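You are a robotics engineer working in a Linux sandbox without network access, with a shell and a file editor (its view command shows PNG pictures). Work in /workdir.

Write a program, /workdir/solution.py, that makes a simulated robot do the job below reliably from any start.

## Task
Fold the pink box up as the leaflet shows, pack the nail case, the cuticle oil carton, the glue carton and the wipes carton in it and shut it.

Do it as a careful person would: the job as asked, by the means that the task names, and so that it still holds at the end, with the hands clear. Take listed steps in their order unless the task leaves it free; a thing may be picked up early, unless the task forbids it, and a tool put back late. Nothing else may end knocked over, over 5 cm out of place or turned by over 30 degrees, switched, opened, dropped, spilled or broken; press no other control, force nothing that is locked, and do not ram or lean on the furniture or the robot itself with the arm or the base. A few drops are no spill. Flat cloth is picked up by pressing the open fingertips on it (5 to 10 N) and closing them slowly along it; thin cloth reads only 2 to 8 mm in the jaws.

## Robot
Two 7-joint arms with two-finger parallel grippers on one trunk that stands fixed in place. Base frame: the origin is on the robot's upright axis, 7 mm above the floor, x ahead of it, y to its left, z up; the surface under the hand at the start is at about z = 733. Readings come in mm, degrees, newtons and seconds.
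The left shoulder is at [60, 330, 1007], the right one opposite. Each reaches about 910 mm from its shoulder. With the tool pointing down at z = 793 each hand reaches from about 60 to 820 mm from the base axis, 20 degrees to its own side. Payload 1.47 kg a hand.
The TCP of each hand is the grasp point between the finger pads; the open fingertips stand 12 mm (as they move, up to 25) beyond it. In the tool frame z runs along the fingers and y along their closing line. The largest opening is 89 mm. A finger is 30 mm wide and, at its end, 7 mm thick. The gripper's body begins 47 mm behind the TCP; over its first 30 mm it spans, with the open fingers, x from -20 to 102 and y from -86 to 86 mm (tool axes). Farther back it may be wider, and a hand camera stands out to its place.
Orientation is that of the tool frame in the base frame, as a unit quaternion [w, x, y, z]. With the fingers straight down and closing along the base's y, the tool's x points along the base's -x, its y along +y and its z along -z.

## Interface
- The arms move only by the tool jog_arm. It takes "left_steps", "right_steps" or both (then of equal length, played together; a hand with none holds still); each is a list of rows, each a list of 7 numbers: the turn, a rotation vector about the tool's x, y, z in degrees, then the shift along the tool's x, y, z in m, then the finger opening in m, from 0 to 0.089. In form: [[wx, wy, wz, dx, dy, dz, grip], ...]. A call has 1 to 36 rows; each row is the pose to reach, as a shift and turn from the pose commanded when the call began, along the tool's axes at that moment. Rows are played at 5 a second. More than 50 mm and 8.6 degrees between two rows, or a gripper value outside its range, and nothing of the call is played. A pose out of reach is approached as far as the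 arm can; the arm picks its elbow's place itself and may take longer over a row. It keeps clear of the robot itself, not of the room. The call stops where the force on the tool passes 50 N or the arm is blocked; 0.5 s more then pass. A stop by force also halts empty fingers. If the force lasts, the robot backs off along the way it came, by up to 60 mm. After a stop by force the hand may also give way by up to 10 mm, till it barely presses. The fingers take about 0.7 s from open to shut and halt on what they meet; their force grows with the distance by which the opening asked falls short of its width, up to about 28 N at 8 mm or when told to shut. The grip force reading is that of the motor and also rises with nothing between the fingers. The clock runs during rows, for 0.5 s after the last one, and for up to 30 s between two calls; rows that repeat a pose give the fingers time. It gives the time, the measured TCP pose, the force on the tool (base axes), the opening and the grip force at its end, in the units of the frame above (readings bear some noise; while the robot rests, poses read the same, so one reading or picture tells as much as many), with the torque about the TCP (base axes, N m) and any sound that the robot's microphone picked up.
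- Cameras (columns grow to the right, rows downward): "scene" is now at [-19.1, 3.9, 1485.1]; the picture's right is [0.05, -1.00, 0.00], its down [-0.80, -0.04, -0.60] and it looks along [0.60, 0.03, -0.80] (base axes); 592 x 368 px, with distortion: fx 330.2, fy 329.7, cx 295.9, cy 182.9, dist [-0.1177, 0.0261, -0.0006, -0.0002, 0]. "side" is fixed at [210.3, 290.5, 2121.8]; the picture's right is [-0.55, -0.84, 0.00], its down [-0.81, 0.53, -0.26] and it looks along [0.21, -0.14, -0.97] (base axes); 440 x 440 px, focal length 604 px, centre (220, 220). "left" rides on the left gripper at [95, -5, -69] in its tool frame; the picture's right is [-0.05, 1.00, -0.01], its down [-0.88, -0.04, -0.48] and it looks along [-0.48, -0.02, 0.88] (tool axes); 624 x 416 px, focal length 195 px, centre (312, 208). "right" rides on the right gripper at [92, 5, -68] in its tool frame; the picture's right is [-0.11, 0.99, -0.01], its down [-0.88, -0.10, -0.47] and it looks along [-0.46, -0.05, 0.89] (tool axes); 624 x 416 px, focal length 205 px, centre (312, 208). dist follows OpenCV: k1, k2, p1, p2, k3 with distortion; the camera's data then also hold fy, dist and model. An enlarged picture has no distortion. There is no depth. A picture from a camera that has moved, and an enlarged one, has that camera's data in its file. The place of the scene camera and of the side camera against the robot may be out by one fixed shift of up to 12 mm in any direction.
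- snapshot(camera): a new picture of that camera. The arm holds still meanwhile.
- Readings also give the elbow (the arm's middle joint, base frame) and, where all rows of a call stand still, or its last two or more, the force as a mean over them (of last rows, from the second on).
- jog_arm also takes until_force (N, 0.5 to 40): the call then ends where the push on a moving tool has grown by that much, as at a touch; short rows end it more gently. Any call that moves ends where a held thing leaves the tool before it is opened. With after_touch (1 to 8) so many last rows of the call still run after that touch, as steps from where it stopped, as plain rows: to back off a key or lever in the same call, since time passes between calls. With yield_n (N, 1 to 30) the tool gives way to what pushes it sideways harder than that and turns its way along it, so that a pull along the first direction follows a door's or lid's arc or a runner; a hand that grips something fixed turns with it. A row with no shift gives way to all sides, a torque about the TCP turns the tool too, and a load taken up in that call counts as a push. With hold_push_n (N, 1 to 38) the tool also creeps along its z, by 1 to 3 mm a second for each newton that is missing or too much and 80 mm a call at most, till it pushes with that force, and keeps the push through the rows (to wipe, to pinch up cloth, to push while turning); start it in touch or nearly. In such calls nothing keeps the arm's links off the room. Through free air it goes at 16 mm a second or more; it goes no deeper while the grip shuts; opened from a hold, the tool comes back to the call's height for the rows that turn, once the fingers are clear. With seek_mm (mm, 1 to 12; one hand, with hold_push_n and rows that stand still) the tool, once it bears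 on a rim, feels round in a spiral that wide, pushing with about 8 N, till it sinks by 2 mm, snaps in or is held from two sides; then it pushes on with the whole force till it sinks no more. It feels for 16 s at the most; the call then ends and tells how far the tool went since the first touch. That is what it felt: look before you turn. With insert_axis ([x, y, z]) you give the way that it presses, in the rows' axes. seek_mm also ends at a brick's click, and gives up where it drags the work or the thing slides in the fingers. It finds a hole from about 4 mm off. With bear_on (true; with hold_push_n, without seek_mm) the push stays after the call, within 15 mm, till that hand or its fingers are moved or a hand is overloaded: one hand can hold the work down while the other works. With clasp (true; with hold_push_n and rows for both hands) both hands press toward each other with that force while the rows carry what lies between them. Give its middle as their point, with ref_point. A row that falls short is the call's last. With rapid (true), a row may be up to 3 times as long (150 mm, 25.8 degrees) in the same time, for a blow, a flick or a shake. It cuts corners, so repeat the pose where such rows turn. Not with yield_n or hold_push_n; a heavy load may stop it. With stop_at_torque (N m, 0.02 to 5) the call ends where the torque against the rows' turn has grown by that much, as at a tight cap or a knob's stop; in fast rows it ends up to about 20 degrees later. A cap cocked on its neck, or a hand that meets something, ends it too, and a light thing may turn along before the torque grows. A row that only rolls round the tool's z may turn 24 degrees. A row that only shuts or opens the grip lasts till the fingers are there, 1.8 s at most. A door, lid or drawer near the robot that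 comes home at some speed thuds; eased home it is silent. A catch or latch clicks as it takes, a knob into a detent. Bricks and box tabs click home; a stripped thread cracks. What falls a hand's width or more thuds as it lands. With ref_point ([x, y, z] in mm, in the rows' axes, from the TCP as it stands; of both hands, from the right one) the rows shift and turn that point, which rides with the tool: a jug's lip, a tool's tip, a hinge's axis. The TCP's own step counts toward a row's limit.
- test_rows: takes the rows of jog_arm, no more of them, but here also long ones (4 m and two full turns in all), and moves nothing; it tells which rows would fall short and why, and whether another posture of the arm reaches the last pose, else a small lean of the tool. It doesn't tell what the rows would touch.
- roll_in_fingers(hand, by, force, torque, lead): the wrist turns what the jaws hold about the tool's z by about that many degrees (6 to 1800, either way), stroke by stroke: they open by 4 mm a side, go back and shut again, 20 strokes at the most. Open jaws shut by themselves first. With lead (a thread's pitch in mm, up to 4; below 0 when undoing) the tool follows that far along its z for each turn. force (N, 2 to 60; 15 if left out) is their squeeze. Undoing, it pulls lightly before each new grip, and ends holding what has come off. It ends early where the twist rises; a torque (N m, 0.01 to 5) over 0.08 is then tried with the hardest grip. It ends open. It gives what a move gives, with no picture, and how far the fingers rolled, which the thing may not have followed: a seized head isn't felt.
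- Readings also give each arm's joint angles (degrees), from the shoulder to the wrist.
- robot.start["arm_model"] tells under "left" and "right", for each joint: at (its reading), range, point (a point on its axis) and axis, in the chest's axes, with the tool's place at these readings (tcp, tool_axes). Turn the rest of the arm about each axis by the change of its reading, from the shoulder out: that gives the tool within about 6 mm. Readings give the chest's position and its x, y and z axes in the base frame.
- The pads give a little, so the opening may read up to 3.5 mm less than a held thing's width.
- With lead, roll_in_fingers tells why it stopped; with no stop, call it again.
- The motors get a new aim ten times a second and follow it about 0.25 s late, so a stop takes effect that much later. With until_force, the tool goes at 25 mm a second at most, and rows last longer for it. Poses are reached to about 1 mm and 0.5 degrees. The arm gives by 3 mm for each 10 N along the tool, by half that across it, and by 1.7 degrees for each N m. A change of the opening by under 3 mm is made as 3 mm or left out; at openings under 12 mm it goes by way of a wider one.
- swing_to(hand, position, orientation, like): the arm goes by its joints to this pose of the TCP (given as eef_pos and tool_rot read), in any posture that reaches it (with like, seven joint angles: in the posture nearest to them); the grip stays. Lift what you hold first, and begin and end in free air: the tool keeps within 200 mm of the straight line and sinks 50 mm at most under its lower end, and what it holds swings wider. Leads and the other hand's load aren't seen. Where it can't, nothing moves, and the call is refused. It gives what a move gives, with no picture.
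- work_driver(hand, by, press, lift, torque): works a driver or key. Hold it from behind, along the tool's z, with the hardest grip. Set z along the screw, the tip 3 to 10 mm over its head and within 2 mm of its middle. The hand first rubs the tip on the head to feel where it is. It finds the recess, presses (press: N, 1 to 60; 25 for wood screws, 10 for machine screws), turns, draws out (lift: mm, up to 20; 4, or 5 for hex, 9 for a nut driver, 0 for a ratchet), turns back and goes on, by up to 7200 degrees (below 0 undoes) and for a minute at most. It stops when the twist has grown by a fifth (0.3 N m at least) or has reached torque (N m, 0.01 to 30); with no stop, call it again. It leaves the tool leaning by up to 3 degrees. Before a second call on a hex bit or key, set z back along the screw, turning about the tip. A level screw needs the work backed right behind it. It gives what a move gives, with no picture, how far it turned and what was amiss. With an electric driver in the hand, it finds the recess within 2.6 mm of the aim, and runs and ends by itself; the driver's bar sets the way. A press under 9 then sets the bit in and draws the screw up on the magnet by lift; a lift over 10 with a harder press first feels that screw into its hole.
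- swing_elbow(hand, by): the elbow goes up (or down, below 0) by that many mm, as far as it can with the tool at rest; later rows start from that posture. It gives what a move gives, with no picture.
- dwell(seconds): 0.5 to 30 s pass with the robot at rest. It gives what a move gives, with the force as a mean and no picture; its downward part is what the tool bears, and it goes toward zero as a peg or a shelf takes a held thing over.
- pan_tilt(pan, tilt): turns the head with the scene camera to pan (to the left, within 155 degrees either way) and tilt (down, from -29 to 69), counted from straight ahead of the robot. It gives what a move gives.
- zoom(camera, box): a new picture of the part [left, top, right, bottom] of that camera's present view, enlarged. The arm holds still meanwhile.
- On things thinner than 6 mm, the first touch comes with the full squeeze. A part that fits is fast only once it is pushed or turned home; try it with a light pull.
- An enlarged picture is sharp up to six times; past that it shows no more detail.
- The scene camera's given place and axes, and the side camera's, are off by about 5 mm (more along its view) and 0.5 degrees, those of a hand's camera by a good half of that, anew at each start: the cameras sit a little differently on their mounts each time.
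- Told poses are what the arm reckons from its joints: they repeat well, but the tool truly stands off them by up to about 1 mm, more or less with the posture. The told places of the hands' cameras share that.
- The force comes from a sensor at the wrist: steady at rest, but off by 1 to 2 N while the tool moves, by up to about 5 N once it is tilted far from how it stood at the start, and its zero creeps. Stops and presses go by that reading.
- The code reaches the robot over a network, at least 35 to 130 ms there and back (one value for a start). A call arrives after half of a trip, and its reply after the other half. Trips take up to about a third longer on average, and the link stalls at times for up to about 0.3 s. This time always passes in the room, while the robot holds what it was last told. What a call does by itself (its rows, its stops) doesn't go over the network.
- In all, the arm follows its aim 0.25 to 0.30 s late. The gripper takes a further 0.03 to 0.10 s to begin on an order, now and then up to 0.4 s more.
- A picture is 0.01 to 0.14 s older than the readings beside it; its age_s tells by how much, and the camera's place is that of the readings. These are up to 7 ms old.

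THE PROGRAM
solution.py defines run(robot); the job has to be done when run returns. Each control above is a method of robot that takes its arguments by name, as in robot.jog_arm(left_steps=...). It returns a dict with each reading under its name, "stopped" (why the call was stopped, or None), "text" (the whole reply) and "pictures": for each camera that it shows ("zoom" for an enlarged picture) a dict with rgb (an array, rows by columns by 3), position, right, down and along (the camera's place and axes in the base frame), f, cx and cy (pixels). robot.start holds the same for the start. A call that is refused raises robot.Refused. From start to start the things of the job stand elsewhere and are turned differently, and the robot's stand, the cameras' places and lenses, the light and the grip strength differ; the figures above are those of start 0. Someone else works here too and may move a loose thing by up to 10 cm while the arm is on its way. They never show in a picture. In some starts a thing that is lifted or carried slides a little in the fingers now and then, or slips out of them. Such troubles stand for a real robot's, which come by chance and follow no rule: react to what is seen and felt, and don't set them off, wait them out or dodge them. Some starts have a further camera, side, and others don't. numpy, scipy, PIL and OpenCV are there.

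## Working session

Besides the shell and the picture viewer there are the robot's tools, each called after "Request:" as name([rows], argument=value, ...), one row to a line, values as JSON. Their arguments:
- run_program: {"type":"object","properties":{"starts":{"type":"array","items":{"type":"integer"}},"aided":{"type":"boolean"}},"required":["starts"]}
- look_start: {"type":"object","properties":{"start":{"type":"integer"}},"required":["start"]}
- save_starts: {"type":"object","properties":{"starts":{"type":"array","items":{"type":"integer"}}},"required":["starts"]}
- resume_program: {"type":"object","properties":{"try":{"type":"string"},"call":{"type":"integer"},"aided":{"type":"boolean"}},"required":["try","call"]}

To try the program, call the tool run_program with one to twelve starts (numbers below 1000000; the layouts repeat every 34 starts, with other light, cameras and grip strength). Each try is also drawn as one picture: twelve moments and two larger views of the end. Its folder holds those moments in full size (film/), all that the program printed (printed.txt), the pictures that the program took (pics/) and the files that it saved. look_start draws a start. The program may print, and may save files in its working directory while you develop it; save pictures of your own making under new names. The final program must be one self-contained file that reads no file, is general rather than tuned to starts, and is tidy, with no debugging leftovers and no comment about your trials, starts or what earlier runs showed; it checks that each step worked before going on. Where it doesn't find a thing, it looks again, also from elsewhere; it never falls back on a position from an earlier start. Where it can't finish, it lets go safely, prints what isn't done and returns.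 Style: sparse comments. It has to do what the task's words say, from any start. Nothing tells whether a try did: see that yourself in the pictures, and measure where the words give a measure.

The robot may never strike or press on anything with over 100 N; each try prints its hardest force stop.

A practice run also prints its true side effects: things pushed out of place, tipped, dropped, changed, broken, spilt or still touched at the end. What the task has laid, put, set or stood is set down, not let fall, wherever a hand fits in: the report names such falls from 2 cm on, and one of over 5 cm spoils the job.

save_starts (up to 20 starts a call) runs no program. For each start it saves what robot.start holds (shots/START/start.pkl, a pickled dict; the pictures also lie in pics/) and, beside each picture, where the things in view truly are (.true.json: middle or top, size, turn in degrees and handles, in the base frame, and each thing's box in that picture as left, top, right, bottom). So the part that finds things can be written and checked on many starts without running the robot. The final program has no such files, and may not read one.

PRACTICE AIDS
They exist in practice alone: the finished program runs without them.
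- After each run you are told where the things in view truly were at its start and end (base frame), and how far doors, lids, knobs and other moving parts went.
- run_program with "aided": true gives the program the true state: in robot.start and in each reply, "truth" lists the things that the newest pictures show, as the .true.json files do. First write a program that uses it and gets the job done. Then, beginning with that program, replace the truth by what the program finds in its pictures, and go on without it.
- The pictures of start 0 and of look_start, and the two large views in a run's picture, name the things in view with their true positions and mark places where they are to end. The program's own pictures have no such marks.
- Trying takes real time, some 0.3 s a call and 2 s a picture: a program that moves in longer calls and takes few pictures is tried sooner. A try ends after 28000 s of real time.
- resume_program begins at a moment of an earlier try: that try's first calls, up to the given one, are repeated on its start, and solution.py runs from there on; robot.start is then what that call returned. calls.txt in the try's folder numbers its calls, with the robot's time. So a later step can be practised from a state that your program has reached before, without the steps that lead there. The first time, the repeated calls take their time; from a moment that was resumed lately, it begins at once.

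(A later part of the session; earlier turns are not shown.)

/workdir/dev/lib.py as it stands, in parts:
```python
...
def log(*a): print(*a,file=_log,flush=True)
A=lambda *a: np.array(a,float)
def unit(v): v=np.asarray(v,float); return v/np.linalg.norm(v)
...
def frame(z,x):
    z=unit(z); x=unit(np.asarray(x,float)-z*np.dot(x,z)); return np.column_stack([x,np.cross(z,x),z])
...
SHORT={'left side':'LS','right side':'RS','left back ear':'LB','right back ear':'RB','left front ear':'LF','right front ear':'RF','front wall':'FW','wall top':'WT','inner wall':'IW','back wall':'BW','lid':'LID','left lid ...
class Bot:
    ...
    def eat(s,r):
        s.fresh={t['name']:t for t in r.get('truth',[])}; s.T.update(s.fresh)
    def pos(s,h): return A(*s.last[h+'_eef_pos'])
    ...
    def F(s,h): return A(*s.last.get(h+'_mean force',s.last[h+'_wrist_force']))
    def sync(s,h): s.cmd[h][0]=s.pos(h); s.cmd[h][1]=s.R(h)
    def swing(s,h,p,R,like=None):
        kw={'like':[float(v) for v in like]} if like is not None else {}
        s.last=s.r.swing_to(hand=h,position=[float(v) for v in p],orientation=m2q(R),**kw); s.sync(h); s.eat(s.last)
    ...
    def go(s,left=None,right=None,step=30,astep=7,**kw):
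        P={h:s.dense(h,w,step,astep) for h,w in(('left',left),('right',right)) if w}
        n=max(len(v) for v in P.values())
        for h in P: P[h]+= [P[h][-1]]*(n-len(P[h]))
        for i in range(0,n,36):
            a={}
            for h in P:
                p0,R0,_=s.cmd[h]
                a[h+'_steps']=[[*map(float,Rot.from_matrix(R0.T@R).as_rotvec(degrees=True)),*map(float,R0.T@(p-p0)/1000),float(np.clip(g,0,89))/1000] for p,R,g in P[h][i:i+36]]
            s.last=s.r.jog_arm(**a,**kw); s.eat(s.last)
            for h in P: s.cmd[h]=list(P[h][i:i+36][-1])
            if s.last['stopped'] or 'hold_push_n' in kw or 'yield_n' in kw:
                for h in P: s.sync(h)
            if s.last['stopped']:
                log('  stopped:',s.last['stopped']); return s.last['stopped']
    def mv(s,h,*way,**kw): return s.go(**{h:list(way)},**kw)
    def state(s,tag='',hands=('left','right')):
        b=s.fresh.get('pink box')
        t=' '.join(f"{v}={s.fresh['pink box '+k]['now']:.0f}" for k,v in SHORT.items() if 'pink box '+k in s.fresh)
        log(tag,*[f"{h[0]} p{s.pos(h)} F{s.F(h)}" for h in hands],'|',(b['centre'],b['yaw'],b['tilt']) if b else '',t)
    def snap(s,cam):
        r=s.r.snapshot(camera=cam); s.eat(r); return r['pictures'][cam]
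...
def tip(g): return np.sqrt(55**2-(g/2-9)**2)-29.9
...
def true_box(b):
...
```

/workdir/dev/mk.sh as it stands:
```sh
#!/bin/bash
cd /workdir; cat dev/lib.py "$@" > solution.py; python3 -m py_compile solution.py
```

View /workdir/v/a.png

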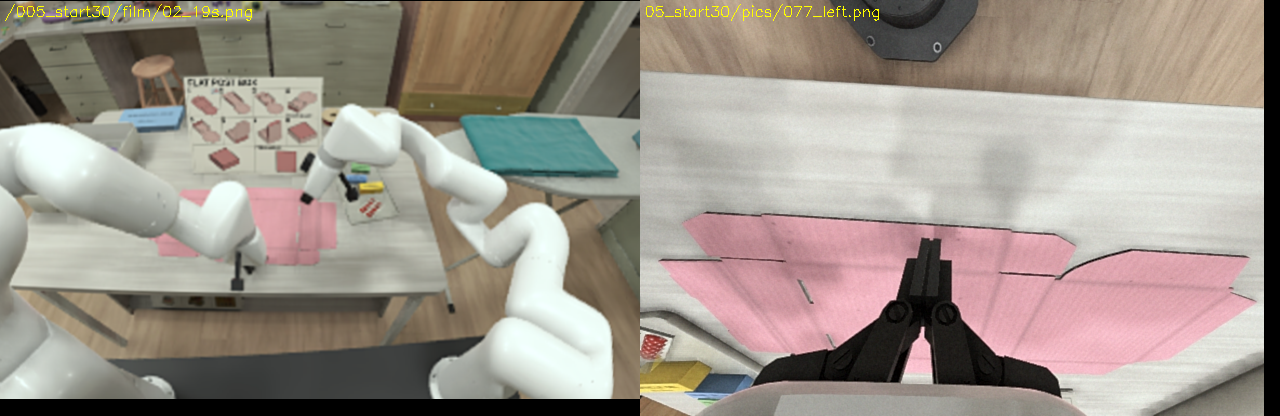

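```bash
cd /workdir
cat >> dev/lib.py <<'E'
class Arm:
    def __init__(s,start,h):
        m=start['arm_model'][h]; C=np.array(start['chest axes']).T; o=A(*start['chest position'])
        s.at=A(*m['at']); s.lo,s.hi=np.array(m['range']).T; s.pt=np.array(m['point'])@C.T+o
        s.ax=np.array([unit(a) for a in m['axis']])@C.T; s.tcp=C@A(*m['tcp'])+o; s.R0=Rot.from_matrix(C@np.array(m['tool_axes']).T).as_matrix()
        s.K=np.array([np.cross(np.eye(3),a) for a in s.ax]); s.K2=s.K@s.K
    def fk(s,q):
        d=np.radians(q-s.at)[:,None,None]; E=np.eye(3)+np.sin(d)*s.K+(1-np.cos(d))*s.K2
        R=np.eye(3); t=np.zeros(3); P=np.zeros((7,3)); Ax=np.zeros((7,3))
        for i in range(7):
            P[i]=R@s.pt[i]+t; Ax[i]=R@s.ax[i]; R=R@E[i]; t=P[i]-R@s.pt[i]
        return R@s.tcp+t,R@s.R0,P,Ax
    def ik(s,p,R,q,it=60,pull=0.2):
        q=np.array(q,float)
        for k in range(it):
            p0,R0,P,Ax=s.fk(q); e=np.r_[(p-p0)/300,Rot.from_matrix(R@R0.T).as_rotvec()]; n=np.linalg.norm(e)
            J=np.vstack([np.cross(Ax,p0-P).T/300,Ax.T]); Ji=J.T@np.linalg.inv(J@J.T+(1e-4+0.02*n*n)*np.eye(6))
            z=np.zeros(7); z[2]=-np.radians(q[2])*pull*(k<it-10)
            dq=Ji@e+z-Ji@(J@z)
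            if n<1e-3 and abs(dq).max()<2e-3: break
            q=np.clip(q+np.degrees(dq)*min(1,0.4/abs(dq).max()),s.lo+2,s.hi-2)
        return q,n
    def solve(s,p,R):
        d=p-s.pt[0]; j1=np.degrees(np.arctan2(d[1],d[0]))*s.ax[0][2]
        return min((s.ik(p,R,[j1,10,0,80,0,70,j7]) for j7 in(0,-120,120)),key=lambda r:r[1]*1000+abs(r[0][2])+abs(r[0][4])*0.2)
def arms(robot):
    st=robot.start if 'arm_model' in robot.start else pickle.load(open('/workdir/shots/0/start.pkl','rb'))
    return {h:Arm(st,h) for h in('left','right')}
def place(b,h,p,R):
    if not hasattr(b,'arm'): b.arm=arms(b.r)
    q,e=b.arm[h].solve(p,R); b.swing(h,p,R,q); log('swing',h,q,round(e,3),A(*b.last[h+'_joint angles']))
E
python3 - <<'E'
import re
s=open('/workdir/dev/lib.py').read()
s=s.replace("""            if s.last['stopped'] or 'hold_push_n'""","""            for h in P:
                if not s.last['stopped'] and not kw and np.linalg.norm(s.cmd[h][0]-s.pos(h))>6: log('  SHORT',h,s.cmd[h][0]-s.pos(h),s.last[h+'_joint angles'],[l for l in s.last['text'].split('\\n') if 'short' in l]); s.sync(h)
            if s.last['stopped'] or 'hold_push_n'""")
s=s.replace("log('  stopped:',s.last['stopped'])","log('  stopped:',s.last['stopped'][11:70])")
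s=s.replace("if 'pink box '+k in s.fresh)","if 'pink box '+k in s.fresh and abs(s.fresh['pink box '+k]['now'])>0.4)")
s=s.replace("""log(tag,*[f"{h[0]} p{s.pos(h)} F{s.F(h)}" for h in hands],'|',(b['centre'],b['yaw'],b['tilt']) if b else '',t)""","""log(tag,*[f"{h[0]}F{s.F(h)}" for h in hands],'|',*([int(v) for v in b['centre']+[b['yaw'],b['tilt']]] if b else []),t,*[l for l in s.last['text'].split('\\n') if 'sound' in l or 'heard' in l])""")
open('/workdir/dev/lib.py','w').write(s)
E
cat > dev/e2.py <<'E'
def run(robot):
    b=Bot(robot); c,Rb=true_box(b); W=lambda *p:c+Rb@A(*p)
    Rr=Rb@frame(A(0,0.5,-1),X); pr=lambda *p:W(*p)-Rr[:,2]*24.4
    Rl=Rb@frame(A(0,0,-1),-X); pl=lambda *p:W(*p)-Rl@A(-15,0,24.4)
    loc=lambda:Rb.T@(b.pos('left')+b.R('left')@A(-15,0,24.4)-c)
    b.mv('left',(pl(-143,30,100),Rl,0),(pl(-143,30,12),))
    place(b,'right',pr(30,-80,150),Rr)
    b.go(right=[(pr(30,-10,100),Rr,0),(pr(30,-10,15),)])
    b.mv('right',(pr(30,-10,-2),),step=2,until_force=3); b.state('touch')
    b.mv('right',(),(),(),(),(),hold_push_n=10,bear_on=True,insert_axis=list(map(float,Rr.T@-Z))); b.state('hold'); log(b.last['text'][-300:])
    z=1
    b.mv('left',(pl(-143,30,z),),step=3)
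    for u in np.arange(-136,-130,1):
        b.mv('left',(pl(u,30,z),),(),()); b.state(f'{loc()}')
        if b.F('left')[0]<-4: break
    r=-86.5-u
    for a in(2,4,7,10,15,20,30):
        u1=-86.5-r*np.cos(np.radians(a)); z1=z+r*np.sin(np.radians(a))
        b.mv('left',(pl(u1,30,z1),),(),()); b.state(f'{a} {loc()}')
    b.snap('left')
    if b.fresh['pink box left side']['now']<10: return
    for u in(-122,-110,-104,-110,-130,-98,-88,-92,-98,-104,-120,-80,-76,-84,-92,-110,-72,-68,-76,-84,-92,-110):
        b.mv('left',(pl(u,30,z1),),(),(),step=8); b.state(f'{u}',['left'])
    for t in(2,10):
        b.last=robot.dwell(seconds=t); b.eat(b.last); b.state('dwell')
    b.snap('left')
E
dev/mk.sh dev/e2.py; cat > dev/l.sh <<'E'
#!/bin/bash
cd /workdir; d=$(ls -d runs/* | tail -1); echo $d $(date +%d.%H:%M); tail -5 $d/printed.txt; sed 's/\[ */[/g; s/  */ /g; s/ \]/]/g' $d/log.txt
E
chmod +x dev/l.sh
```

```text
(no output)
```

Request:
run_program(starts=[30], aided=true)

```text
start 30: the program ran to its end; ended at 29 s after 20 calls; force stops 0; side effects: order box is still touched; picture: runs/006_start30/film.png
truly, at the start (base frame, mm): pink box middle [526.0, 77.0, 742.0], turned -6.0 degrees; nail case middle [557.0, -225.0, 754.0], turned -135.0 degrees; pink box inside top [526.0, 79.0, 743.0], turned -6.0 degrees; cuticle oil carton middle [627.0, -237.0, 756.0], turned 93.0 degrees; glue carton middle [668.0, -198.0, 755.0], turned 85.0 degrees; wipes carton middle [720.0, -221.0, 753.0], turned 78.0 degrees; pink box left side middle [415.0, 88.0, 742.0], turned to 0.0 degrees (shut 90.0, open 0.0); pink box left front ear middle [404.0, -29.0, 742.0], turned to -0.0 degrees (shut 90.0, open 0.0); pink box inner wall middle [509.0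, -92.0, 742.0], turned to 0.0 degrees (shut 90.0, open 0.0); order tray middle [642.0, -213.0, 745.0], turned 8.0 degrees; pink box wall top middle [512.0, -65.0, 742.0], turned to -0.0 degrees (shut 90.0, open 0.0); pink box left back ear middle [427.0, 203.0, 742.0], turned to 0.0 degrees (shut 90.0, open 0.0); pink box front wall middle [514.0, -38.0, 742.0], turned to -0.0 degrees (shut 90.0, open 0.0); pink box back wall middle [537.0, 192.0, 742.0], turned to -0.0 degrees (shut 90.0, open 0.0); pink box right front ear middle [624.0, -51.0, 742.0], turned to -0.0 degrees (shut 90.0, open 0.0); pink box right side middle [636.0, 66.0, 742.0], turned to 0.0 degrees (shut 90.0, open 0.0)
truly, at the end (base frame, mm): pink box middle [529.0, 78.0, 742.0], turned -6.0 degrees; nail case middle [557.0, -225.0, 754.0], turned -135.0 degrees; pink box inside top [529.0, 80.0, 743.0], turned -6.0 degrees; cuticle oil carton middle [627.0, -237.0, 756.0], turned 93.0 degrees; glue carton middle [668.0, -198.0, 755.0], turned 85.0 degrees; wipes carton middle [720.0, -221.0, 753.0], turned 78.0 degrees; pink box left side middle [419.0, 89.0, 742.0], turned to 1.3 degrees (shut 90.0, open 0.0); pink box right side middle [639.0, 67.0, 742.0], turned to 0.0 degrees (shut 90.0, open 0.0); pink box front wall middle [517.0, -37.0, 742.0], turned to 0.0 degrees (shut 90.0, open 0.0); pink box left back ear middle [430.0, 204.0, 742.0], turned to 0.0 degrees (shut 90.0, open 0.0); pink box right front ear middle [627.0, -50.0, 742.0], turned to 0.0 degrees (shut 90.0, open 0.0); pink box wall top middle [515.0, -64.0, 742.0], turned to -0.0 degrees (shut 90.0, open 0.0); pink box back wall middle [540.0, 193.0, 742.0], turned to 0.0 degrees (shut 90.0, open 0.0); pink box inner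 wall middle [512.0, -91.0, 742.0], turned to -0.0 degrees (shut 90.0, open 0.0); pink box left front ear middle [407.0, -28.0, 742.0], turned to 0.0 degrees (shut 90.0, open 0.0); pink box right back ear middle [650.0, 182.0, 742.0], turned to 0.0 degrees (shut 90.0, open 0.0)
truly, parts that move: pink box left side turns from 90 (shut) to 0 (open) degrees: 0 at the start, 0 to 2.2 on the way, 1.3 at the end; pink box left front ear turns from 90 (shut) to 0 (open) degrees: -0 at the start, -0 to -0 on the way, 0 at the end; pink box inner wall turns from 90 (shut) to 0 (open) degrees: 0 at the start, 0 to 0 on the way, -0 at the end; pink box wall top turns from 90 (shut) to 0 (open) degrees: -0 at the start, -0 to -0 on the way, -0 at the end; pink box left back ear turns from 90 (shut) to 0 (open) degrees: 0 at the start, 0 to 0 on the way, 0 at the end; pink box front wall turns from 90 (shut) to 0 (open) degrees: -0 at the start, -0 to -0 on the way, 0 at the end; pink box back wall turns from 90 (shut) to 0 (open) degrees: -0 at the start, -0 to -0 on the way, 0 at the end; pink box right front ear turns from 90 (shut) to 0 (open) degrees: -0 at the start, -0 to -0 on the way, 0 at the end
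```

```bash
/workdir/dev/l.sh
```

```text
runs/006_start30 04.12:30
swing right [26.2 15.5 0.5 112.2 33.7 42.5 9.2] 0.0 [26.5 15.5 0.3 112.2 33.5 42.4 9.4]
 stopped: row 8 (right hand): the force on the tool changed by as muc
touch lF[-0.1 0. -0.2] rF[0.9 0.5 0.7] | 526 77 742 -6 0 
hold lF[-0.2 0.1 -0.2] rF[-1.8 -1.8 8.3] | 526 78 742 -6 0 
oint angles: [28.0, 37.9, 7.5, 104.6, 39.4, 25.3, 4.8]
right_elbow: [251.9, -220.1, 1205.8]
right joints allow a turn about the tool's z of: [180.0, -240.0]
chest position: [-0.2, -0.1, 1006.9]
chest axes: [[1.0, 0.0, 0.0002], [0.0, 1.0, 0.0001], [-0.0002, -0.0001, 1.0]]
head pan, tilt: [-3.5, 51.3]
[-136. 29.9 1.4] lF[-0.3 0.1 -0.2] rF[-2.2 -2.2 10.] | 526 78 742 -6 0 
[-135.4 29.9 1.5] lF[-0.1 -0.1 -0.2] rF[-2.1 -2.1 10.] | 527 78 742 -6 0 
[-134.5 29.8 1.7] lF[-0. 0.1 -0.1] rF[-2.1 -2.1 9.9] | 527 78 742 -6 0 
[-133.7 29.9 0.9] lF[-1.1 0.3 -0.2] rF[-1.7 -1.8 9.7] | 527 78 742 -6 0 
[-132.7 30.1 0.8] lF[-2.7 0.9 -0.2] rF[-0.3 -1.1 8.8] | 528 78 742 -6 0 
[-131.9 30.6 0.6] lF[-3.1 0.9 -0.2] rF[-0.1 -0.7 9.2] | 529 78 742 -6 0 
2 [-131.8 30.7 2.5] lF[-2.5 0.4 -1.] rF[0.1 -0.7 10.2] | 529 78 742 -6 0 LS=2
4 [-131.5 30.3 3.9] lF[-3. 0.7 -0.4] rF[0.2 -0.7 10.1] | 529 78 742 -6 0 LS=2
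7 [-130.5 30.3 6.1] lF[-0.1 0.2 -0.2] rF[0.1 -0.7 10.2] | 529 78 742 -6 0 LS=1
10 [-131. 30.1 9.] lF[-0. -0.1 0.] rF[0.1 -0.7 10.2] | 529 78 742 -6 0 LS=1
15 [-129.6 29.9 12.8] lF[-0. -0. -0.3] rF[0.2 -0.7 10.1] | 529 78 742 -6 0 LS=1
20 [-128.7 29.8 15.9] lF[-0.1 -0. -0.3] rF[0.1 -0.7 10.1] | 529 78 742 -6 0 LS=1
30 [-124.9 30.1 23.6] lF[-0.1 0.2 0.1] rF[0.1 -0.7 10.1] | 529 78 742 -6 0 LS=1
```

```bash
cd /workdir; head -8 runs/006_start30/calls.txt; cat > dev/e2.py <<'E'
def run(robot):
    b=Bot(robot); log(list(robot.start.keys())[-4:]); c,Rb=true_box(b); W=lambda *p:c+Rb@A(*p)
    Rr=b.R('right')
    b.mv('right',(),(),(),(),(),hold_push_n=22,bear_on=True,insert_axis=list(map(float,Rr.T@-Z))); b.state('hold')
    c,Rb=true_box(b)
    Rl=Rb@frame(A(0.08,0,-1),Y); e=A(0,44.4,tip(88.8))*A(1,np.sign((Rl.T@Rb@-X)[1]),1); pl=lambda *p:W(*p)-Rl@e
    loc=lambda:Rb.T@(b.pos('left')+b.R('left')@e-c)
    v=60
    b.mv('left',(b.pos('left')+A(0,40,50),),(pl(-143,v,50),Rl,89),(pl(-143,v,12),))
    z=1.3
    b.mv('left',(pl(-143,v,z),),step=3); log(b.last['left_joint angles'])
    for u in np.arange(-136,-130,1):
        b.mv('left',(pl(u,v,z),),(),()); b.state(f'{loc()}')
        if b.F('left')[0]<-4: break
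    r=-86.5-u
    for a in(2,4,7,10,15,20,30):
        u1=-86.5-r*np.cos(np.radians(a)); z1=z+r*np.sin(np.radians(a))
        b.mv('left',(pl(u1,v,z1),),(),()); b.state(f'{a} {loc()}',['left'])
    b.snap('left')
    if b.fresh['pink box left side']['now']<10: return
    for u in(-122,-110,-104,-110,-130,-98,-88,-92,-98,-104,-120,-80,-76,-84,-92,-110,-72,-68,-76,-84,-92,-110):
        b.mv('left',(pl(u,v,z1),),(),(),step=8); b.state(f'{u}',['left'])
    for t in(2,10):
        b.last=robot.dwell(seconds=t); b.eat(b.last); b.state('dwell')
    b.snap('left')
E
dev/mk.sh dev/e2.py
```

```text
1 2.6 s jog_arm
2 6.2 s swing_to
3 8.2 s jog_arm
4 10.2 s jog_arm
5 11.8 s jog_arm
6 13.2 s jog_arm
7 14.4 s jog_arm
8 15.5 s jog_arm
```

Request:
resume_program(try="runs/006_start30", call=5, aided=true)

```text
start 30: the program ran to its end; ended at 36 s after 17 calls; force stops 0; side effects: order box is still touched; picture: runs/007_start30/film.png
truly, at the start (base frame, mm): pink box middle [526.0, 77.0, 742.0], turned -6.0 degrees; nail case middle [557.0, -225.0, 754.0], turned -135.0 degrees; pink box inside top [526.0, 79.0, 743.0], turned -6.0 degrees; cuticle oil carton middle [627.0, -237.0, 756.0], turned 93.0 degrees; glue carton middle [668.0, -198.0, 755.0], turned 85.0 degrees; wipes carton middle [720.0, -221.0, 753.0], turned 78.0 degrees; pink box left side middle [415.0, 88.0, 742.0], turned to 0.0 degrees (shut 90.0, open 0.0); pink box left front ear middle [404.0, -29.0, 742.0], turned to -0.0 degrees (shut 90.0, open 0.0); pink box inner wall middle [509.0, -92.0, 742.0], turned to 0.0 degrees (shut 90.0, open 0.0); order tray middle [642.0, -213.0, 745.0], turned 8.0 degrees; pink box wall top middle [512.0, -65.0, 742.0], turned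 to -0.0 degrees (shut 90.0, open 0.0); pink box left back ear middle [427.0, 203.0, 742.0], turned to 0.0 degrees (shut 90.0, open 0.0); pink box front wall middle [514.0, -38.0, 742.0], turned to -0.0 degrees (shut 90.0, open 0.0); pink box back wall middle [537.0, 192.0, 742.0], turned to -0.0 degrees (shut 90.0, open 0.0); pink box right front ear middle [624.0, -51.0, 742.0], turned to -0.0 degrees (shut 90.0, open 0.0); pink box right side middle [636.0, 66.0, 742.0], turned to 0.0 degrees (shut 90.0, open 0.0)
truly, at the end (base frame, mm): pink box middle [529.0, 79.0, 742.0], turned -6.0 degrees; nail case middle [557.0, -225.0, 754.0], turned -135.0 degrees; pink box inside top [529.0, 81.0, 743.0], turned -6.0 degrees; cuticle oil carton middle [627.0, -237.0, 756.0], turned 93.0 degrees; glue carton middle [668.0, -198.0, 755.0], turned 85.0 degrees; wipes carton middle [720.0, -221.0, 753.0], turned 78.0 degrees; pink box left back ear middle [430.0, 205.0, 742.0], turned to 0.0 degrees (shut 90.0, open 0.0); pink box left side middle [419.0, 90.0, 742.0], turned to -0.0 degrees (shut 90.0, open 0.0); pink box right side middle [639.0, 69.0, 742.0], turned to 0.0 degrees (shut 90.0, open 0.0); pink box front wall middle [518.0, -36.0, 742.0], turned to 0.0 degrees (shut 90.0, open 0.0); pink box back wall middle [540.0, 195.0, 742.0], turned to 0.0 degrees (shut 90.0, open 0.0); pink box right front ear middle [627.0, -48.0, 742.0], turned to 0.0 degrees (shut 90.0, open 0.0); pink box wall top middle [515.0, -63.0, 742.0], turned to -0.0 degrees (shut 90.0, open 0.0); pink box inner wall middle [512.0, -90.0, 742.0], turned to -0.0 degrees (shut 90.0, open 0.0); pink box right back ear middle [650.0, 184.0, 742.0], turned to 0.0 degrees (shut 90.0, open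 0.0); pink box left lid wing middle [451.0, 318.0, 742.0], turned to 0.0 degrees (shut 90.0, open 0.0)
truly, parts that move: pink box left side turns from 90 (shut) to 0 (open) degrees: 0 at the start, 0 to 0 on the way, -0 at the end; pink box left front ear turns from 90 (shut) to 0 (open) degrees: -0 at the start, -0 to -0 on the way, 0 at the end; pink box inner wall turns from 90 (shut) to 0 (open) degrees: 0 at the start, 0 to 0 on the way, -0 at the end; pink box wall top turns from 90 (shut) to 0 (open) degrees: -0 at the start, -0 to -0 on the way, -0 at the end; pink box left back ear turns from 90 (shut) to 0 (open) degrees: 0 at the start, 0 to 0 on the way, 0 at the end; pink box front wall turns from 90 (shut) to 0 (open) degrees: -0 at the start, -0 to -0 on the way, 0 at the end; pink box back wall turns from 90 (shut) to 0 (open) degrees: -0 at the start, -0 to -0 on the way, 0 at the end; pink box right front ear turns from 90 (shut) to 0 (open) degrees: -0 at the start, -0 to -0 on the way, 0 at the end
```

```bash
/workdir/dev/l.sh
```

```text
runs/007_start30 04.12:32
['head pan, tilt', 'truth', 'pictures', 'arm_model']
hold lF[-0.2 0.1 -0.2] rF[-5.7 -4.8 19.6] | 528 79 742 -5 0 
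 SHORT left [13.8 -3.4 -41.6] [122.3, -89.0, -82.2, 138.0, -87.1, 93.8, -175.2] ['left hand out of reach, approached as far as the arm can: row 14 (row 14: joint 7 at its end (1 is at the shoulder); short by 4.0 mm and 6.0 degrees)']
 SHORT left [2.6 -3.7 -17.] [123.0, -76.1, -91.8, 136.6, -85.5, 78.4, -175.2] ['left hand out of reach, approached as far as the arm can: row 14 (row 14: joint 7 at its end (1 is at the shoulder); short by 4.0 mm and 1.0 degrees)']
[123.0, -76.1, -91.8, 136.6, -85.5, 78.4, -175.2]
[-133.5 44.1 3.4] lF[-0.4 0.5 1.9] rF[-4.9 -4.1 21.1] | 528 79 742 -5 0 
[-133.3 44. 3.4] lF[-1.2 1.1 2.3] rF[-4.7 -4.1 21.] | 528 79 742 -5 0 
[-132.3 44.1 3.6] lF[-1.5 0.5 2.5] rF[-4.6 -4. 20.9] | 528 79 742 -5 0 
[-130.4 43.9 3.4] lF[-0.7 0. 2.3] rF[-4.7 -4. 21.] | 528 79 742 -5 0 
[-128.7 44.2 3.5] lF[-1.5 -0.1 2.8] rF[-4.5 -3.9 20.8] | 529 79 742 -5 0 
[-127.5 44.7 3.4] lF[-1.8 -0.6 3.1] rF[-4.4 -3.8 20.8] | 529 79 742 -5 0 
2 [-126.8 45.1 4.8] lF[0.1 0. 0.1] | 529 79 742 -6 0 
4 [-126.5 44.7 5.6] lF[-0. 0.4 -0.] | 529 79 742 -6 0 
7 [-126.8 44.3 8.1] lF[-0.3 0.1 -0.2] | 529 79 742 -6 0 
10 [-125.8 44.6 10.2] lF[-0.2 0.3 -0.1] | 529 79 742 -6 0 
15 [-125.5 44.9 13.6] lF[-0. 0.3 -0.1] | 529 79 742 -6 0 
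20 [-122.6 46. 18.1] lF[-0.1 0.1 -0.2] | 529 79 742 -6 0 
 SHORT left [0.4 -2.5 5.9] [124.9, -87.7, -88.9, 132.9, -91.6, 88.7, -175.4] ['left hand out of reach, approached as far as the arm can: row 1 (row 1: joint 7 at its end (1 is at the shoulder); short by 7.0 mm and 1.0 degrees)']
30 [-122.6 46.1 18.1] lF[-0.2 -0.1 -0.4] | 529 79 742 -6 0 
```

```bash
cd /workdir; python3 - <<'E'
s=open('dev/e2.py').read()
s=s.replace("b.mv('left',(b.pos('left')+A(0,40,50),),(pl(-143,v,50),Rl,89),(pl(-143,v,12),))","b.mv('left',(b.pos('left')+A(0,150,120),)); place(b,'left',pl(-143,v+120,120),Rl); b.mv('left',(pl(-143,v,50),Rl,89),(pl(-143,v,12),))")
open('dev/e2.py','w').write(s)
E
dev/mk.sh dev/e2.py
```

```text
(no output)
```

Request:
resume_program(try="runs/007_start30", call=6, aided=true)

```text
start 30: the program ran to its end; ended at 43 s after 19 calls; force stops 0; side effects: order box is still touched; picture: runs/008_start30/film.png
truly, at the start (base frame, mm): pink box middle [526.0, 77.0, 742.0], turned -6.0 degrees; nail case middle [557.0, -225.0, 754.0], turned -135.0 degrees; pink box inside top [526.0, 79.0, 743.0], turned -6.0 degrees; cuticle oil carton middle [627.0, -237.0, 756.0], turned 93.0 degrees; glue carton middle [668.0, -198.0, 755.0], turned 85.0 degrees; wipes carton middle [720.0, -221.0, 753.0], turned 78.0 degrees; pink box left side middle [415.0, 88.0, 742.0], turned to 0.0 degrees (shut 90.0, open 0.0); pink box left front ear middle [404.0, -29.0, 742.0], turned to -0.0 degrees (shut 90.0, open 0.0); pink box inner wall middle [509.0, -92.0, 742.0], turned to 0.0 degrees (shut 90.0, open 0.0); order tray middle [642.0, -213.0, 745.0], turned 8.0 degrees; pink box wall top middle [512.0, -65.0, 742.0], turned to -0.0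 degrees (shut 90.0, open 0.0); pink box left back ear middle [427.0, 203.0, 742.0], turned to 0.0 degrees (shut 90.0, open 0.0); pink box front wall middle [514.0, -38.0, 742.0], turned to -0.0 degrees (shut 90.0, open 0.0); pink box back wall middle [537.0, 192.0, 742.0], turned to -0.0 degrees (shut 90.0, open 0.0); pink box right front ear middle [624.0, -51.0, 742.0], turned to -0.0 degrees (shut 90.0, open 0.0); pink box right side middle [636.0, 66.0, 742.0], turned to 0.0 degrees (shut 90.0, open 0.0)
truly, at the end (base frame, mm): pink box middle [529.0, 79.0, 742.0], turned -6.0 degrees; nail case middle [557.0, -225.0, 754.0], turned -135.0 degrees; pink box inside top [529.0, 81.0, 743.0], turned -6.0 degrees; cuticle oil carton middle [627.0, -237.0, 756.0], turned 93.0 degrees; glue carton middle [668.0, -198.0, 755.0], turned 85.0 degrees; wipes carton middle [720.0, -221.0, 753.0], turned 78.0 degrees; pink box left back ear middle [430.0, 205.0, 742.0], turned to 0.0 degrees (shut 90.0, open 0.0); pink box left side middle [418.0, 90.0, 742.0], turned to 0.0 degrees (shut 90.0, open 0.0); pink box right side middle [639.0, 69.0, 742.0], turned to 0.0 degrees (shut 90.0, open 0.0); pink box front wall middle [517.0, -36.0, 742.0], turned to 0.0 degrees (shut 90.0, open 0.0); pink box back wall middle [540.0, 195.0, 742.0], turned to 0.0 degrees (shut 90.0, open 0.0); pink box right front ear middle [627.0, -48.0, 742.0], turned to 0.0 degrees (shut 90.0, open 0.0); pink box wall top middle [515.0, -63.0, 742.0], turned to -0.0 degrees (shut 90.0, open 0.0); pink box inner wall middle [512.0, -90.0, 742.0], turned to -0.0 degrees (shut 90.0, open 0.0); pink box right back ear middle [650.0, 183.0, 742.0], turned to 0.0 degrees (shut 90.0, open 0.0); pink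 box left front ear middle [407.0, -27.0, 742.0], turned to 0.0 degrees (shut 90.0, open 0.0)
truly, parts that move: pink box left side turns from 90 (shut) to 0 (open) degrees: 0 at the start, 0 to 0 on the way, 0 at the end; pink box left front ear turns from 90 (shut) to 0 (open) degrees: -0 at the start, -0 to -0 on the way, 0 at the end; pink box inner wall turns from 90 (shut) to 0 (open) degrees: 0 at the start, 0 to 0 on the way, -0 at the end; pink box wall top turns from 90 (shut) to 0 (open) degrees: -0 at the start, -0 to -0 on the way, -0 at the end; pink box left back ear turns from 90 (shut) to 0 (open) degrees: 0 at the start, 0 to 0 on the way, 0 at the end; pink box front wall turns from 90 (shut) to 0 (open) degrees: -0 at the start, -0 to -0 on the way, 0 at the end; pink box back wall turns from 90 (shut) to 0 (open) degrees: -0 at the start, -0 to -0 on the way, 0 at the end; pink box right front ear turns from 90 (shut) to 0 (open) degrees: -0 at the start, -0 to -0 on the way, 0 at the end
```

```bash
/workdir/dev/l.sh
```

```text
runs/008_start30 04.12:34
['head pan, tilt', 'truth', 'pictures', 'arm_model']
hold lF[-0.2 0.1 -0.2] rF[-6.4 -5.4 22.2] | 528 79 742 -5 0 
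swing left [9.2 -10.3 0.2 145.6 -0.4 40.1 94.4] 0.0 [4.2 -10.3 5.4 145.7 0.9 39.9 93.5]
[16.5, 12.8, 8.7, 143.8, -10.3, 19.7, 119.3]
[-136.2 61.1 2.8] lF[-0.3 0.1 -0.1] rF[-4.3 -3.6 21.1] | 528 79 742 -6 0 
[-135.3 60.9 2.7] lF[-0.4 0.1 -0.1] rF[-4.3 -3.6 21.1] | 528 79 742 -6 0 
[-134.2 60.7 1.9] lF[-0.3 0.2 -0.1] rF[-4.2 -3.5 21.] | 528 79 742 -6 0 
[-133.5 60.7 2.] lF[-0.3 0.3 -0.2] rF[-4.2 -3.5 21.] | 528 79 742 -6 0 
[-132. 61.1 3.2] lF[-0.8 0.9 1.7] rF[-4. -3.4 20.9] | 528 79 742 -6 0 
[-131.9 61.1 3.] lF[-0.9 1.2 2.8] rF[-4. -3.4 20.8] | 528 79 742 -6 0 
2 [-131. 61. 4.1] lF[-0.4 0.3 -0.] | 528 79 742 -6 0 
4 [-130.4 60.7 5.4] lF[-0.3 0.1 -0.2] | 528 79 742 -6 0 
7 [-131.1 60.6 8.1] lF[-0.3 0. -0.1] | 528 79 742 -6 0 
10 [-130.5 60.9 10.2] lF[0.1 0.1 -0.1] | 529 79 742 -6 0 
15 [-129.8 60.8 13.5] lF[-0. 0.1 -0.2] | 529 79 742 -6 0 
20 [-128.2 60.7 17.9] lF[-0.1 0. 0.] | 529 79 742 -6 0 
30 [-125.6 60.8 24.8] lF[-0.2 0.4 0.] | 529 79 742 -6 0 
```

```bash
cd /workdir; cat > dev/e2.py <<'E'
def run(robot):
    b=Bot(robot); c,Rb=true_box(b); W=lambda *p:c+Rb@A(*p)
    Rl=Rb@frame(A(0.08,0,-1),Y); e=A(0,44.4,tip(88.8))*A(1,np.sign((Rl.T@Rb@-X)[1]),1); pl=lambda *p:W(*p)-Rl@e
    loc=lambda:Rb.T@(b.pos('left')+b.R('left')@e-c)
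    v=60
    b.mv('left',(pl(-139,v,6),Rl)); b.mv('left',(pl(-139,v,-3),),step=1,until_force=2); b.state(f'{loc()}')
    z=loc()[2]-0.3
    for u in np.arange(-135,-128,1):
        b.mv('left',(pl(u,v,z),),(),()); b.state(f'{loc()}')
        if b.F('left')[0]<-4: break
    r=-86.5-u
    for a in(2,4,7,10,15,20,30):
        u1=-86.5-r*np.cos(np.radians(a)); z1=z+r*np.sin(np.radians(a))
        b.mv('left',(pl(u1,v,z1),),(),()); b.state(f'{a} {loc()}',['left'])
    b.snap('left')
    if b.fresh['pink box left side']['now']<10: return
    for u in(-122,-110,-104,-110,-130,-98,-88,-92,-98,-104,-120,-80,-76,-84,-92,-110,-72,-68,-76,-84,-92,-110):
        b.mv('left',(pl(u,v,z1),),(),(),step=8); b.state(f'{u}',['left'])
    for t in(2,10):
        b.last=robot.dwell(seconds=t); b.eat(b.last); b.state('dwell')
    b.snap('left')
E
dev/mk.sh dev/e2.py
```

```text
(no output)
```

Request:
resume_program(try="runs/008_start30", call=9, aided=true)

```text
start 30: the program ran to its end; ended at 44 s after 17 calls; force stops 1, the hardest at 50 N; side effects: order box is still touched; picture: runs/009_start30/film.png
truly, at the start (base frame, mm): pink box middle [526.0, 77.0, 742.0], turned -6.0 degrees; nail case middle [557.0, -225.0, 754.0], turned -135.0 degrees; pink box inside top [526.0, 79.0, 743.0], turned -6.0 degrees; cuticle oil carton middle [627.0, -237.0, 756.0], turned 93.0 degrees; glue carton middle [668.0, -198.0, 755.0], turned 85.0 degrees; wipes carton middle [720.0, -221.0, 753.0], turned 78.0 degrees; pink box left side middle [415.0, 88.0, 742.0], turned to 0.0 degrees (shut 90.0, open 0.0); pink box left front ear middle [404.0, -29.0, 742.0], turned to -0.0 degrees (shut 90.0, open 0.0); pink box inner wall middle [509.0, -92.0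, 742.0], turned to 0.0 degrees (shut 90.0, open 0.0); order tray middle [642.0, -213.0, 745.0], turned 8.0 degrees; pink box wall top middle [512.0, -65.0, 742.0], turned to -0.0 degrees (shut 90.0, open 0.0); pink box left back ear middle [427.0, 203.0, 742.0], turned to 0.0 degrees (shut 90.0, open 0.0); pink box front wall middle [514.0, -38.0, 742.0], turned to -0.0 degrees (shut 90.0, open 0.0); pink box back wall middle [537.0, 192.0, 742.0], turned to -0.0 degrees (shut 90.0, open 0.0); pink box right front ear middle [624.0, -51.0, 742.0], turned to -0.0 degrees (shut 90.0, open 0.0); pink box right side middle [636.0, 66.0, 742.0], turned to 0.0 degrees (shut 90.0, open 0.0)
truly, at the end (base frame, mm): pink box middle [528.0, 79.0, 742.0], turned -5.0 degrees; nail case middle [557.0, -225.0, 754.0], turned -135.0 degrees; pink box inside top [528.0, 81.0, 743.0], turned -5.0 degrees; cuticle oil carton middle [627.0, -237.0, 756.0], turned 93.0 degrees; glue carton middle [668.0, -198.0, 755.0], turned 85.0 degrees; wipes carton middle [720.0, -221.0, 753.0], turned 78.0 degrees; pink box left back ear middle [429.0, 204.0, 742.0], turned to 0.3 degrees (shut 90.0, open 0.0); pink box left side middle [418.0, 89.0, 742.0], turned to -0.0 degrees (shut 90.0, open 0.0); pink box right side middle [638.0, 68.0, 742.0], turned to 0.0 degrees (shut 90.0, open 0.0); pink box front wall middle [517.0, -36.0, 742.0], turned to 0.0 degrees (shut 90.0, open 0.0); pink box back wall middle [539.0, 194.0, 742.0], turned to -0.0 degrees (shut 90.0, open 0.0); pink box right front ear middle [627.0, -48.0, 742.0], turned to 0.0 degrees (shut 90.0, open 0.0); pink box wall top middle [515.0, -64.0, 742.0], turned to -0.0 degrees (shut 90.0, open 0.0); pink box inner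 wall middle [512.0, -90.0, 742.0], turned to -0.0 degrees (shut 90.0, open 0.0); pink box right back ear middle [649.0, 183.0, 742.0], turned to 0.0 degrees (shut 90.0, open 0.0); pink box left front ear middle [407.0, -28.0, 742.0], turned to 0.1 degrees (shut 90.0, open 0.0)
truly, parts that move: pink box left side turns from 90 (shut) to 0 (open) degrees: 0 at the start, 0 to 0 on the way, -0 at the end; pink box left front ear turns from 90 (shut) to 0 (open) degrees: -0 at the start, -0 to 0.1 on the way, 0.1 at the end; pink box inner wall turns from 90 (shut) to 0 (open) degrees: 0 at the start, 0 to 0 on the way, -0 at the end; pink box wall top turns from 90 (shut) to 0 (open) degrees: -0 at the start, -0 to -0 on the way, -0 at the end; pink box left back ear turns from 90 (shut) to 0 (open) degrees: 0 at the start, 0 to 0.3 on the way, 0.3 at the end; pink box front wall turns from 90 (shut) to 0 (open) degrees: -0 at the start, -0 to -0 on the way, 0 at the end; pink box back wall turns from 90 (shut) to 0 (open) degrees: -0 at the start, -0 to -0 on the way, -0 at the end; pink box right front ear turns from 90 (shut) to 0 (open) degrees: -0 at the start, -0 to -0 on the way, 0 at the end
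```

```bash
/workdir/dev/l.sh
```

```text
runs/009_start30 04.12:35
 stopped: row 6 (left hand): the force on the tool passed its limit a
 stopped: row 1 (left hand): the force on the tool changed by as much
[-139.4 65.3 12.4] lF[-0.3 0.3 0.2] rF[0.7 0.5 1.5] | 528 79 742 -5 0 
[-135.9 60.8 12.5] lF[-0.1 0. -0.1] rF[0.5 0.3 1.3] | 528 79 742 -5 0 
[-134.8 60.9 12.4] lF[-0.1 0.2 -0.1] rF[0.3 0.3 1.2] | 528 79 742 -5 0 
[-133.9 60.9 12.5] lF[-0.2 0.1 0.1] rF[0.3 0.3 1.2] | 528 79 742 -5 0 
[-132.9 61.1 12.5] lF[-0.2 0.1 -0.] rF[0.4 0.4 1.2] | 528 79 742 -5 0 
[-131.9 61.1 12.5] lF[-0.1 0.1 -0.1] rF[0.4 0.4 1.2] | 528 79 742 -5 0 
[-130.8 61.1 12.4] lF[-0.2 0. 0.] rF[0.4 0.4 1.2] | 528 79 742 -5 0 
[-130.1 61.1 12.3] lF[-0.2 0.3 -0.] rF[0.4 0.4 1.2] | 528 79 742 -5 0 
2 [-129.8 61.3 13.8] lF[-0.3 0.1 0.] | 528 79 742 -5 0 
4 [-129.7 61.1 14.9] lF[-0.2 -0.1 0.] | 528 79 742 -5 0 
7 [-129.5 61.2 17.8] lF[0. 0.2 -0.2] | 528 79 742 -5 0 
10 [-129.2 61.1 19.5] lF[-0.1 0.1 -0.1] | 528 79 742 -5 0 
15 [-128.1 61.3 23.5] lF[-0.1 0.3 0.2] | 528 79 742 -5 0 
20 [-126.9 61.5 27.] lF[-0. -0.1 0.1] | 528 79 742 -5 0 
30 [-123.9 61.5 33.] lF[-0.3 0.1 0.1] | 528 79 742 -5 0 
```

Request:
resume_program(try="runs/008_start30", call=10, aided=true)

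```text
start 30: the program ran to its end; ended at 44 s after 15 calls; force stops 0; side effects: order box is still touched; picture: runs/010_start30/film.png
truly, at the start (base frame, mm): pink box middle [526.0, 77.0, 742.0], turned -6.0 degrees; nail case middle [557.0, -225.0, 754.0], turned -135.0 degrees; pink box inside top [526.0, 79.0, 743.0], turned -6.0 degrees; cuticle oil carton middle [627.0, -237.0, 756.0], turned 93.0 degrees; glue carton middle [668.0, -198.0, 755.0], turned 85.0 degrees; wipes carton middle [720.0, -221.0, 753.0], turned 78.0 degrees; pink box left side middle [415.0, 88.0, 742.0], turned to 0.0 degrees (shut 90.0, open 0.0); pink box left front ear middle [404.0, -29.0, 742.0], turned to -0.0 degrees (shut 90.0, open 0.0); pink box inner wall middle [509.0, -92.0, 742.0], turned to 0.0 degrees (shut 90.0, open 0.0); order tray middle [642.0, -213.0, 745.0], turned 8.0 degrees; pink box wall top middle [512.0, -65.0, 742.0], turned to -0.0 degrees (shut 90.0, open 0.0); pink box left back ear middle [427.0, 203.0, 742.0], turned to 0.0 degrees (shut 90.0, open 0.0); pink box front wall middle [514.0, -38.0, 742.0], turned to -0.0 degrees (shut 90.0, open 0.0); pink box back wall middle [537.0, 192.0, 742.0], turned to -0.0 degrees (shut 90.0, open 0.0); pink box right front ear middle [624.0, -51.0, 742.0], turned to -0.0 degrees (shut 90.0, open 0.0); pink box right side middle [636.0, 66.0, 742.0], turned to 0.0 degrees (shut 90.0, open 0.0)
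truly, at the end (base frame, mm): pink box middle [530.0, 80.0, 742.0], turned -6.0 degrees; nail case middle [557.0, -225.0, 754.0], turned -135.0 degrees; pink box inside top [530.0, 81.0, 743.0], turned -6.0 degrees; cuticle oil carton middle [627.0, -237.0, 756.0], turned 93.0 degrees; glue carton middle [668.0, -198.0, 755.0], turned 85.0 degrees; wipes carton middle [720.0, -221.0, 753.0], turned 78.0 degrees; pink box left back ear middle [431.0, 205.0, 742.0], turned to 0.0 degrees (shut 90.0, open 0.0); pink box left side middle [420.0, 91.0, 742.0], turned to 0.6 degrees (shut 90.0, open 0.0); pink box right side middle [640.0, 69.0, 742.0], turned to 0.0 degrees (shut 90.0, open 0.0); pink box front wall middle [518.0, -35.0, 742.0], turned to 0.0 degrees (shut 90.0, open 0.0); pink box back wall middle [541.0, 195.0, 742.0], turned to 0.0 degrees (shut 90.0, open 0.0); pink box right front ear middle [628.0, -48.0, 742.0], turned to 0.0 degrees (shut 90.0, open 0.0); pink box wall top middle [515.0, -63.0, 742.0], turned to -0.0 degrees (shut 90.0, open 0.0); pink box inner wall middle [513.0, -90.0, 742.0], turned to -0.0 degrees (shut 90.0, open 0.0); pink box right back ear middle [651.0, 183.0, 742.0], turned to 0.0 degrees (shut 90.0, open 0.0); pink box left front ear middle [408.0, -26.0, 742.0], turned to 0.0 degrees (shut 90.0, open 0.0)
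truly, parts that move: pink box left side turns from 90 (shut) to 0 (open) degrees: 0 at the start, 0 to 4.4 on the way, 0.6 at the end; pink box left front ear turns from 90 (shut) to 0 (open) degrees: -0 at the start, -0 to -0 on the way, 0 at the end; pink box inner wall turns from 90 (shut) to 0 (open) degrees: 0 at the start, 0 to 0 on the way, -0 at the end; pink box wall top turns from 90 (shut) to 0 (open) degrees: -0 at the start, -0 to -0 on the way, -0 at the end; pink box left back ear turns from 90 (shut) to 0 (open) degrees: 0 at the start, 0 to 0 on the way, 0 at the end; pink box front wall turns from 90 (shut) to 0 (open) degrees: -0 at the start, -0 to -0 on the way, 0 at the end; pink box back wall turns from 90 (shut) to 0 (open) degrees: -0 at the start, -0 to -0 on the way, 0 at the end; pink box right front ear turns from 90 (shut) to 0 (open) degrees: -0 at the start, -0 to -0 on the way, 0 at the end
```

```bash
/workdir/dev/l.sh
```

```text
runs/010_start30 04.12:36
 stopped: row 8 (left hand): the force on the tool changed by as much
[-139.9 59.8 0.9] lF[-0.3 0. 0.3] rF[-4.3 -3.6 21.1] | 528 79 742 -6 0 
[-135. 59.8 0.7] lF[-0.7 0.1 1.6] rF[-4.2 -3.6 21.] | 528 79 742 -6 0 
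[-134.3 59.6 0.9] lF[-0. -0. -0.] rF[-4.2 -3.5 21.] | 528 79 742 -6 0 
[-133.8 59.8 1.] lF[-2.5 0.1 0.1] rF[-4. -3.4 20.9] | 528 79 742 -6 0 
[-133.8 59.8 1.] lF[-3.5 0.3 0.7] rF[-3.9 -3.3 20.8] | 528 79 742 -6 0 
[-132.9 60.3 0.4] lF[-4.7 0.8 1.6] rF[-3.8 -3.4 21.3] | 529 79 742 -6 0 
2 [-132.8 60.4 0.7] lF[-3.3 0.4 -0.3] | 529 80 742 -6 0 
4 [-132.6 60.7 2.5] lF[-2.9 0.2 -1.3] | 529 80 742 -6 0 LS=2
7 [-132.5 60.6 4.8] lF[-3.1 1.7 -1.4] | 530 80 742 -6 0 LS=4
10 [-130.2 60. 8.2] lF[-0.3 0.1 -0.1] | 530 80 742 -6 0 LS=1
15 [-129.4 59.9 12.] lF[-0.3 0.3 0.1] | 530 80 742 -6 0 LS=1
20 [-127.9 60.4 15.7] lF[-0.3 0.2 -0.1] | 530 80 742 -6 0 LS=1
30 [-125.1 60.3 22.6] lF[-0.4 0.1 0.3] | 530 80 742 -6 0 LS=1
```

```bash
cd /workdir; cat > dev/e2.py <<'E'
def run(robot):
    b=Bot(robot); c,Rb=true_box(b); W=lambda *p:c+Rb@A(*p)
    Rl=Rb@frame(A(0.08,0,-1),Y); e=A(0,44.4,tip(88.8))*A(1,np.sign((Rl.T@Rb@-X)[1]),1); pl=lambda *p:W(*p)-Rl@e
    loc=lambda:Rb.T@(b.pos('left')+b.R('left')@e-c)
    v=60
    z=loc()[2]-0.3; z1=22
    b.mv('left',(pl(-131.5,v,z),),(pl(-129,v,5),),(pl(-126,v,12),),(pl(-122,v,22),),step=3); b.state(f'{loc()}')
    b.snap('left')
    if b.fresh['pink box left side']['now']<10: return
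    for u in(-122,-110,-104,-110,-130,-98,-88,-92,-98,-104,-120,-80,-76,-84,-92,-110,-72,-68,-76,-84,-92,-110):
        b.mv('left',(pl(u,v,z1),),(),(),step=8); b.state(f'{u}',['left'])
    for t in(2,10):
        b.last=robot.dwell(seconds=t); b.eat(b.last); b.state('dwell')
    b.snap('left')
E
dev/mk.sh dev/e2.py
```

```text
(no output)
```

Request:
resume_program(try="runs/010_start30", call=12, aided=true)

```text
start 30: the program ran to its end; ended at 32 s after 2 calls; force stops 0; side effects: order box is still touched; picture: runs/011_start30/film.png
truly, at the start (base frame, mm): pink box middle [526.0, 77.0, 742.0], turned -6.0 degrees; nail case middle [557.0, -225.0, 754.0], turned -135.0 degrees; pink box inside top [526.0, 79.0, 743.0], turned -6.0 degrees; cuticle oil carton middle [627.0, -237.0, 756.0], turned 93.0 degrees; glue carton middle [668.0, -198.0, 755.0], turned 85.0 degrees; wipes carton middle [720.0, -221.0, 753.0], turned 78.0 degrees; pink box left side middle [415.0, 88.0, 742.0], turned to 0.0 degrees (shut 90.0, open 0.0); pink box left front ear middle [404.0, -29.0, 742.0], turned to -0.0 degrees (shut 90.0, open 0.0); pink box inner wall middle [509.0, -92.0, 742.0], turned to 0.0 degrees (shut 90.0, open 0.0); order tray middle [642.0, -213.0, 745.0], turned 8.0 degrees; pink box wall top middle [512.0, -65.0, 742.0], turned to -0.0 degrees (shut 90.0, open 0.0); pink box left back ear middle [427.0, 203.0, 742.0], turned to 0.0 degrees (shut 90.0, open 0.0); pink box front wall middle [514.0, -38.0, 742.0], turned to -0.0 degrees (shut 90.0, open 0.0); pink box back wall middle [537.0, 192.0, 742.0], turned to -0.0 degrees (shut 90.0, open 0.0); pink box right front ear middle [624.0, -51.0, 742.0], turned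 to -0.0 degrees (shut 90.0, open 0.0); pink box right side middle [636.0, 66.0, 742.0], turned to 0.0 degrees (shut 90.0, open 0.0)
truly, at the end (base frame, mm): pink box middle [531.0, 80.0, 742.0], turned -6.0 degrees; nail case middle [557.0, -225.0, 754.0], turned -135.0 degrees; pink box inside top [531.0, 81.0, 743.0], turned -6.0 degrees; cuticle oil carton middle [627.0, -237.0, 756.0], turned 93.0 degrees; glue carton middle [668.0, -198.0, 755.0], turned 85.0 degrees; wipes carton middle [720.0, -221.0, 753.0], turned 78.0 degrees; pink box left back ear middle [433.0, 206.0, 742.0], turned to 0.0 degrees (shut 90.0, open 0.0); pink box left side middle [421.0, 91.0, 742.0], turned to 0.0 degrees (shut 90.0, open 0.0); pink box right side middle [641.0, 68.0, 742.0], turned to 0.0 degrees (shut 90.0, open 0.0); pink box front wall middle [519.0, -35.0, 742.0], turned to 0.0 degrees (shut 90.0, open 0.0); pink box back wall middle [543.0, 195.0, 742.0], turned to 0.0 degrees (shut 90.0, open 0.0); pink box right front ear middle [628.0, -49.0, 742.0], turned to 0.0 degrees (shut 90.0, open 0.0); pink box wall top middle [516.0, -63.0, 742.0], turned to -0.0 degrees (shut 90.0, open 0.0); pink box inner wall middle [513.0, -89.0, 742.0], turned to -0.0 degrees (shut 90.0, open 0.0); pink box right back ear middle [653.0, 183.0, 742.0], turned to 0.0 degrees (shut 90.0, open 0.0); pink box left front ear middle [409.0, -26.0, 742.0], turned to 0.0 degrees (shut 90.0, open 0.0)
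truly, parts that move: pink box left side turns from 90 (shut) to 0 (open) degrees: 0 at the start, 0 to 0 on the way, 0 at the end; pink box left front ear turns from 90 (shut) to 0 (open) degrees: -0 at the start, -0 to -0 on the way, 0 at the end; pink box inner wall turns from 90 (shut) to 0 (open) degrees: 0 at the start, 0 to 0 on the way, -0 at the end; pink box wall top turns from 90 (shut) to 0 (open) degrees: -0 at the start, -0 to -0 on the way, -0 at the end; pink box left back ear turns from 90 (shut) to 0 (open) degrees: 0 at the start, 0 to 0 on the way, 0 at the end; pink box front wall turns from 90 (shut) to 0 (open) degrees: -0 at the start, -0 to -0 on the way, 0 at the end; pink box back wall turns from 90 (shut) to 0 (open) degrees: -0 at the start, -0 to -0 on the way, 0 at the end; pink box right front ear turns from 90 (shut) to 0 (open) degrees: -0 at the start, -0 to -0 on the way, 0 at the end
```

```bash
/workdir/dev/l.sh
```

```text
runs/011_start30 04.12:37
[-122.3 59.8 22.3] lF[-0.3 0.2 -0.3] rF[-2. -2.6 21.] | 531 80 742 -6 0 
```

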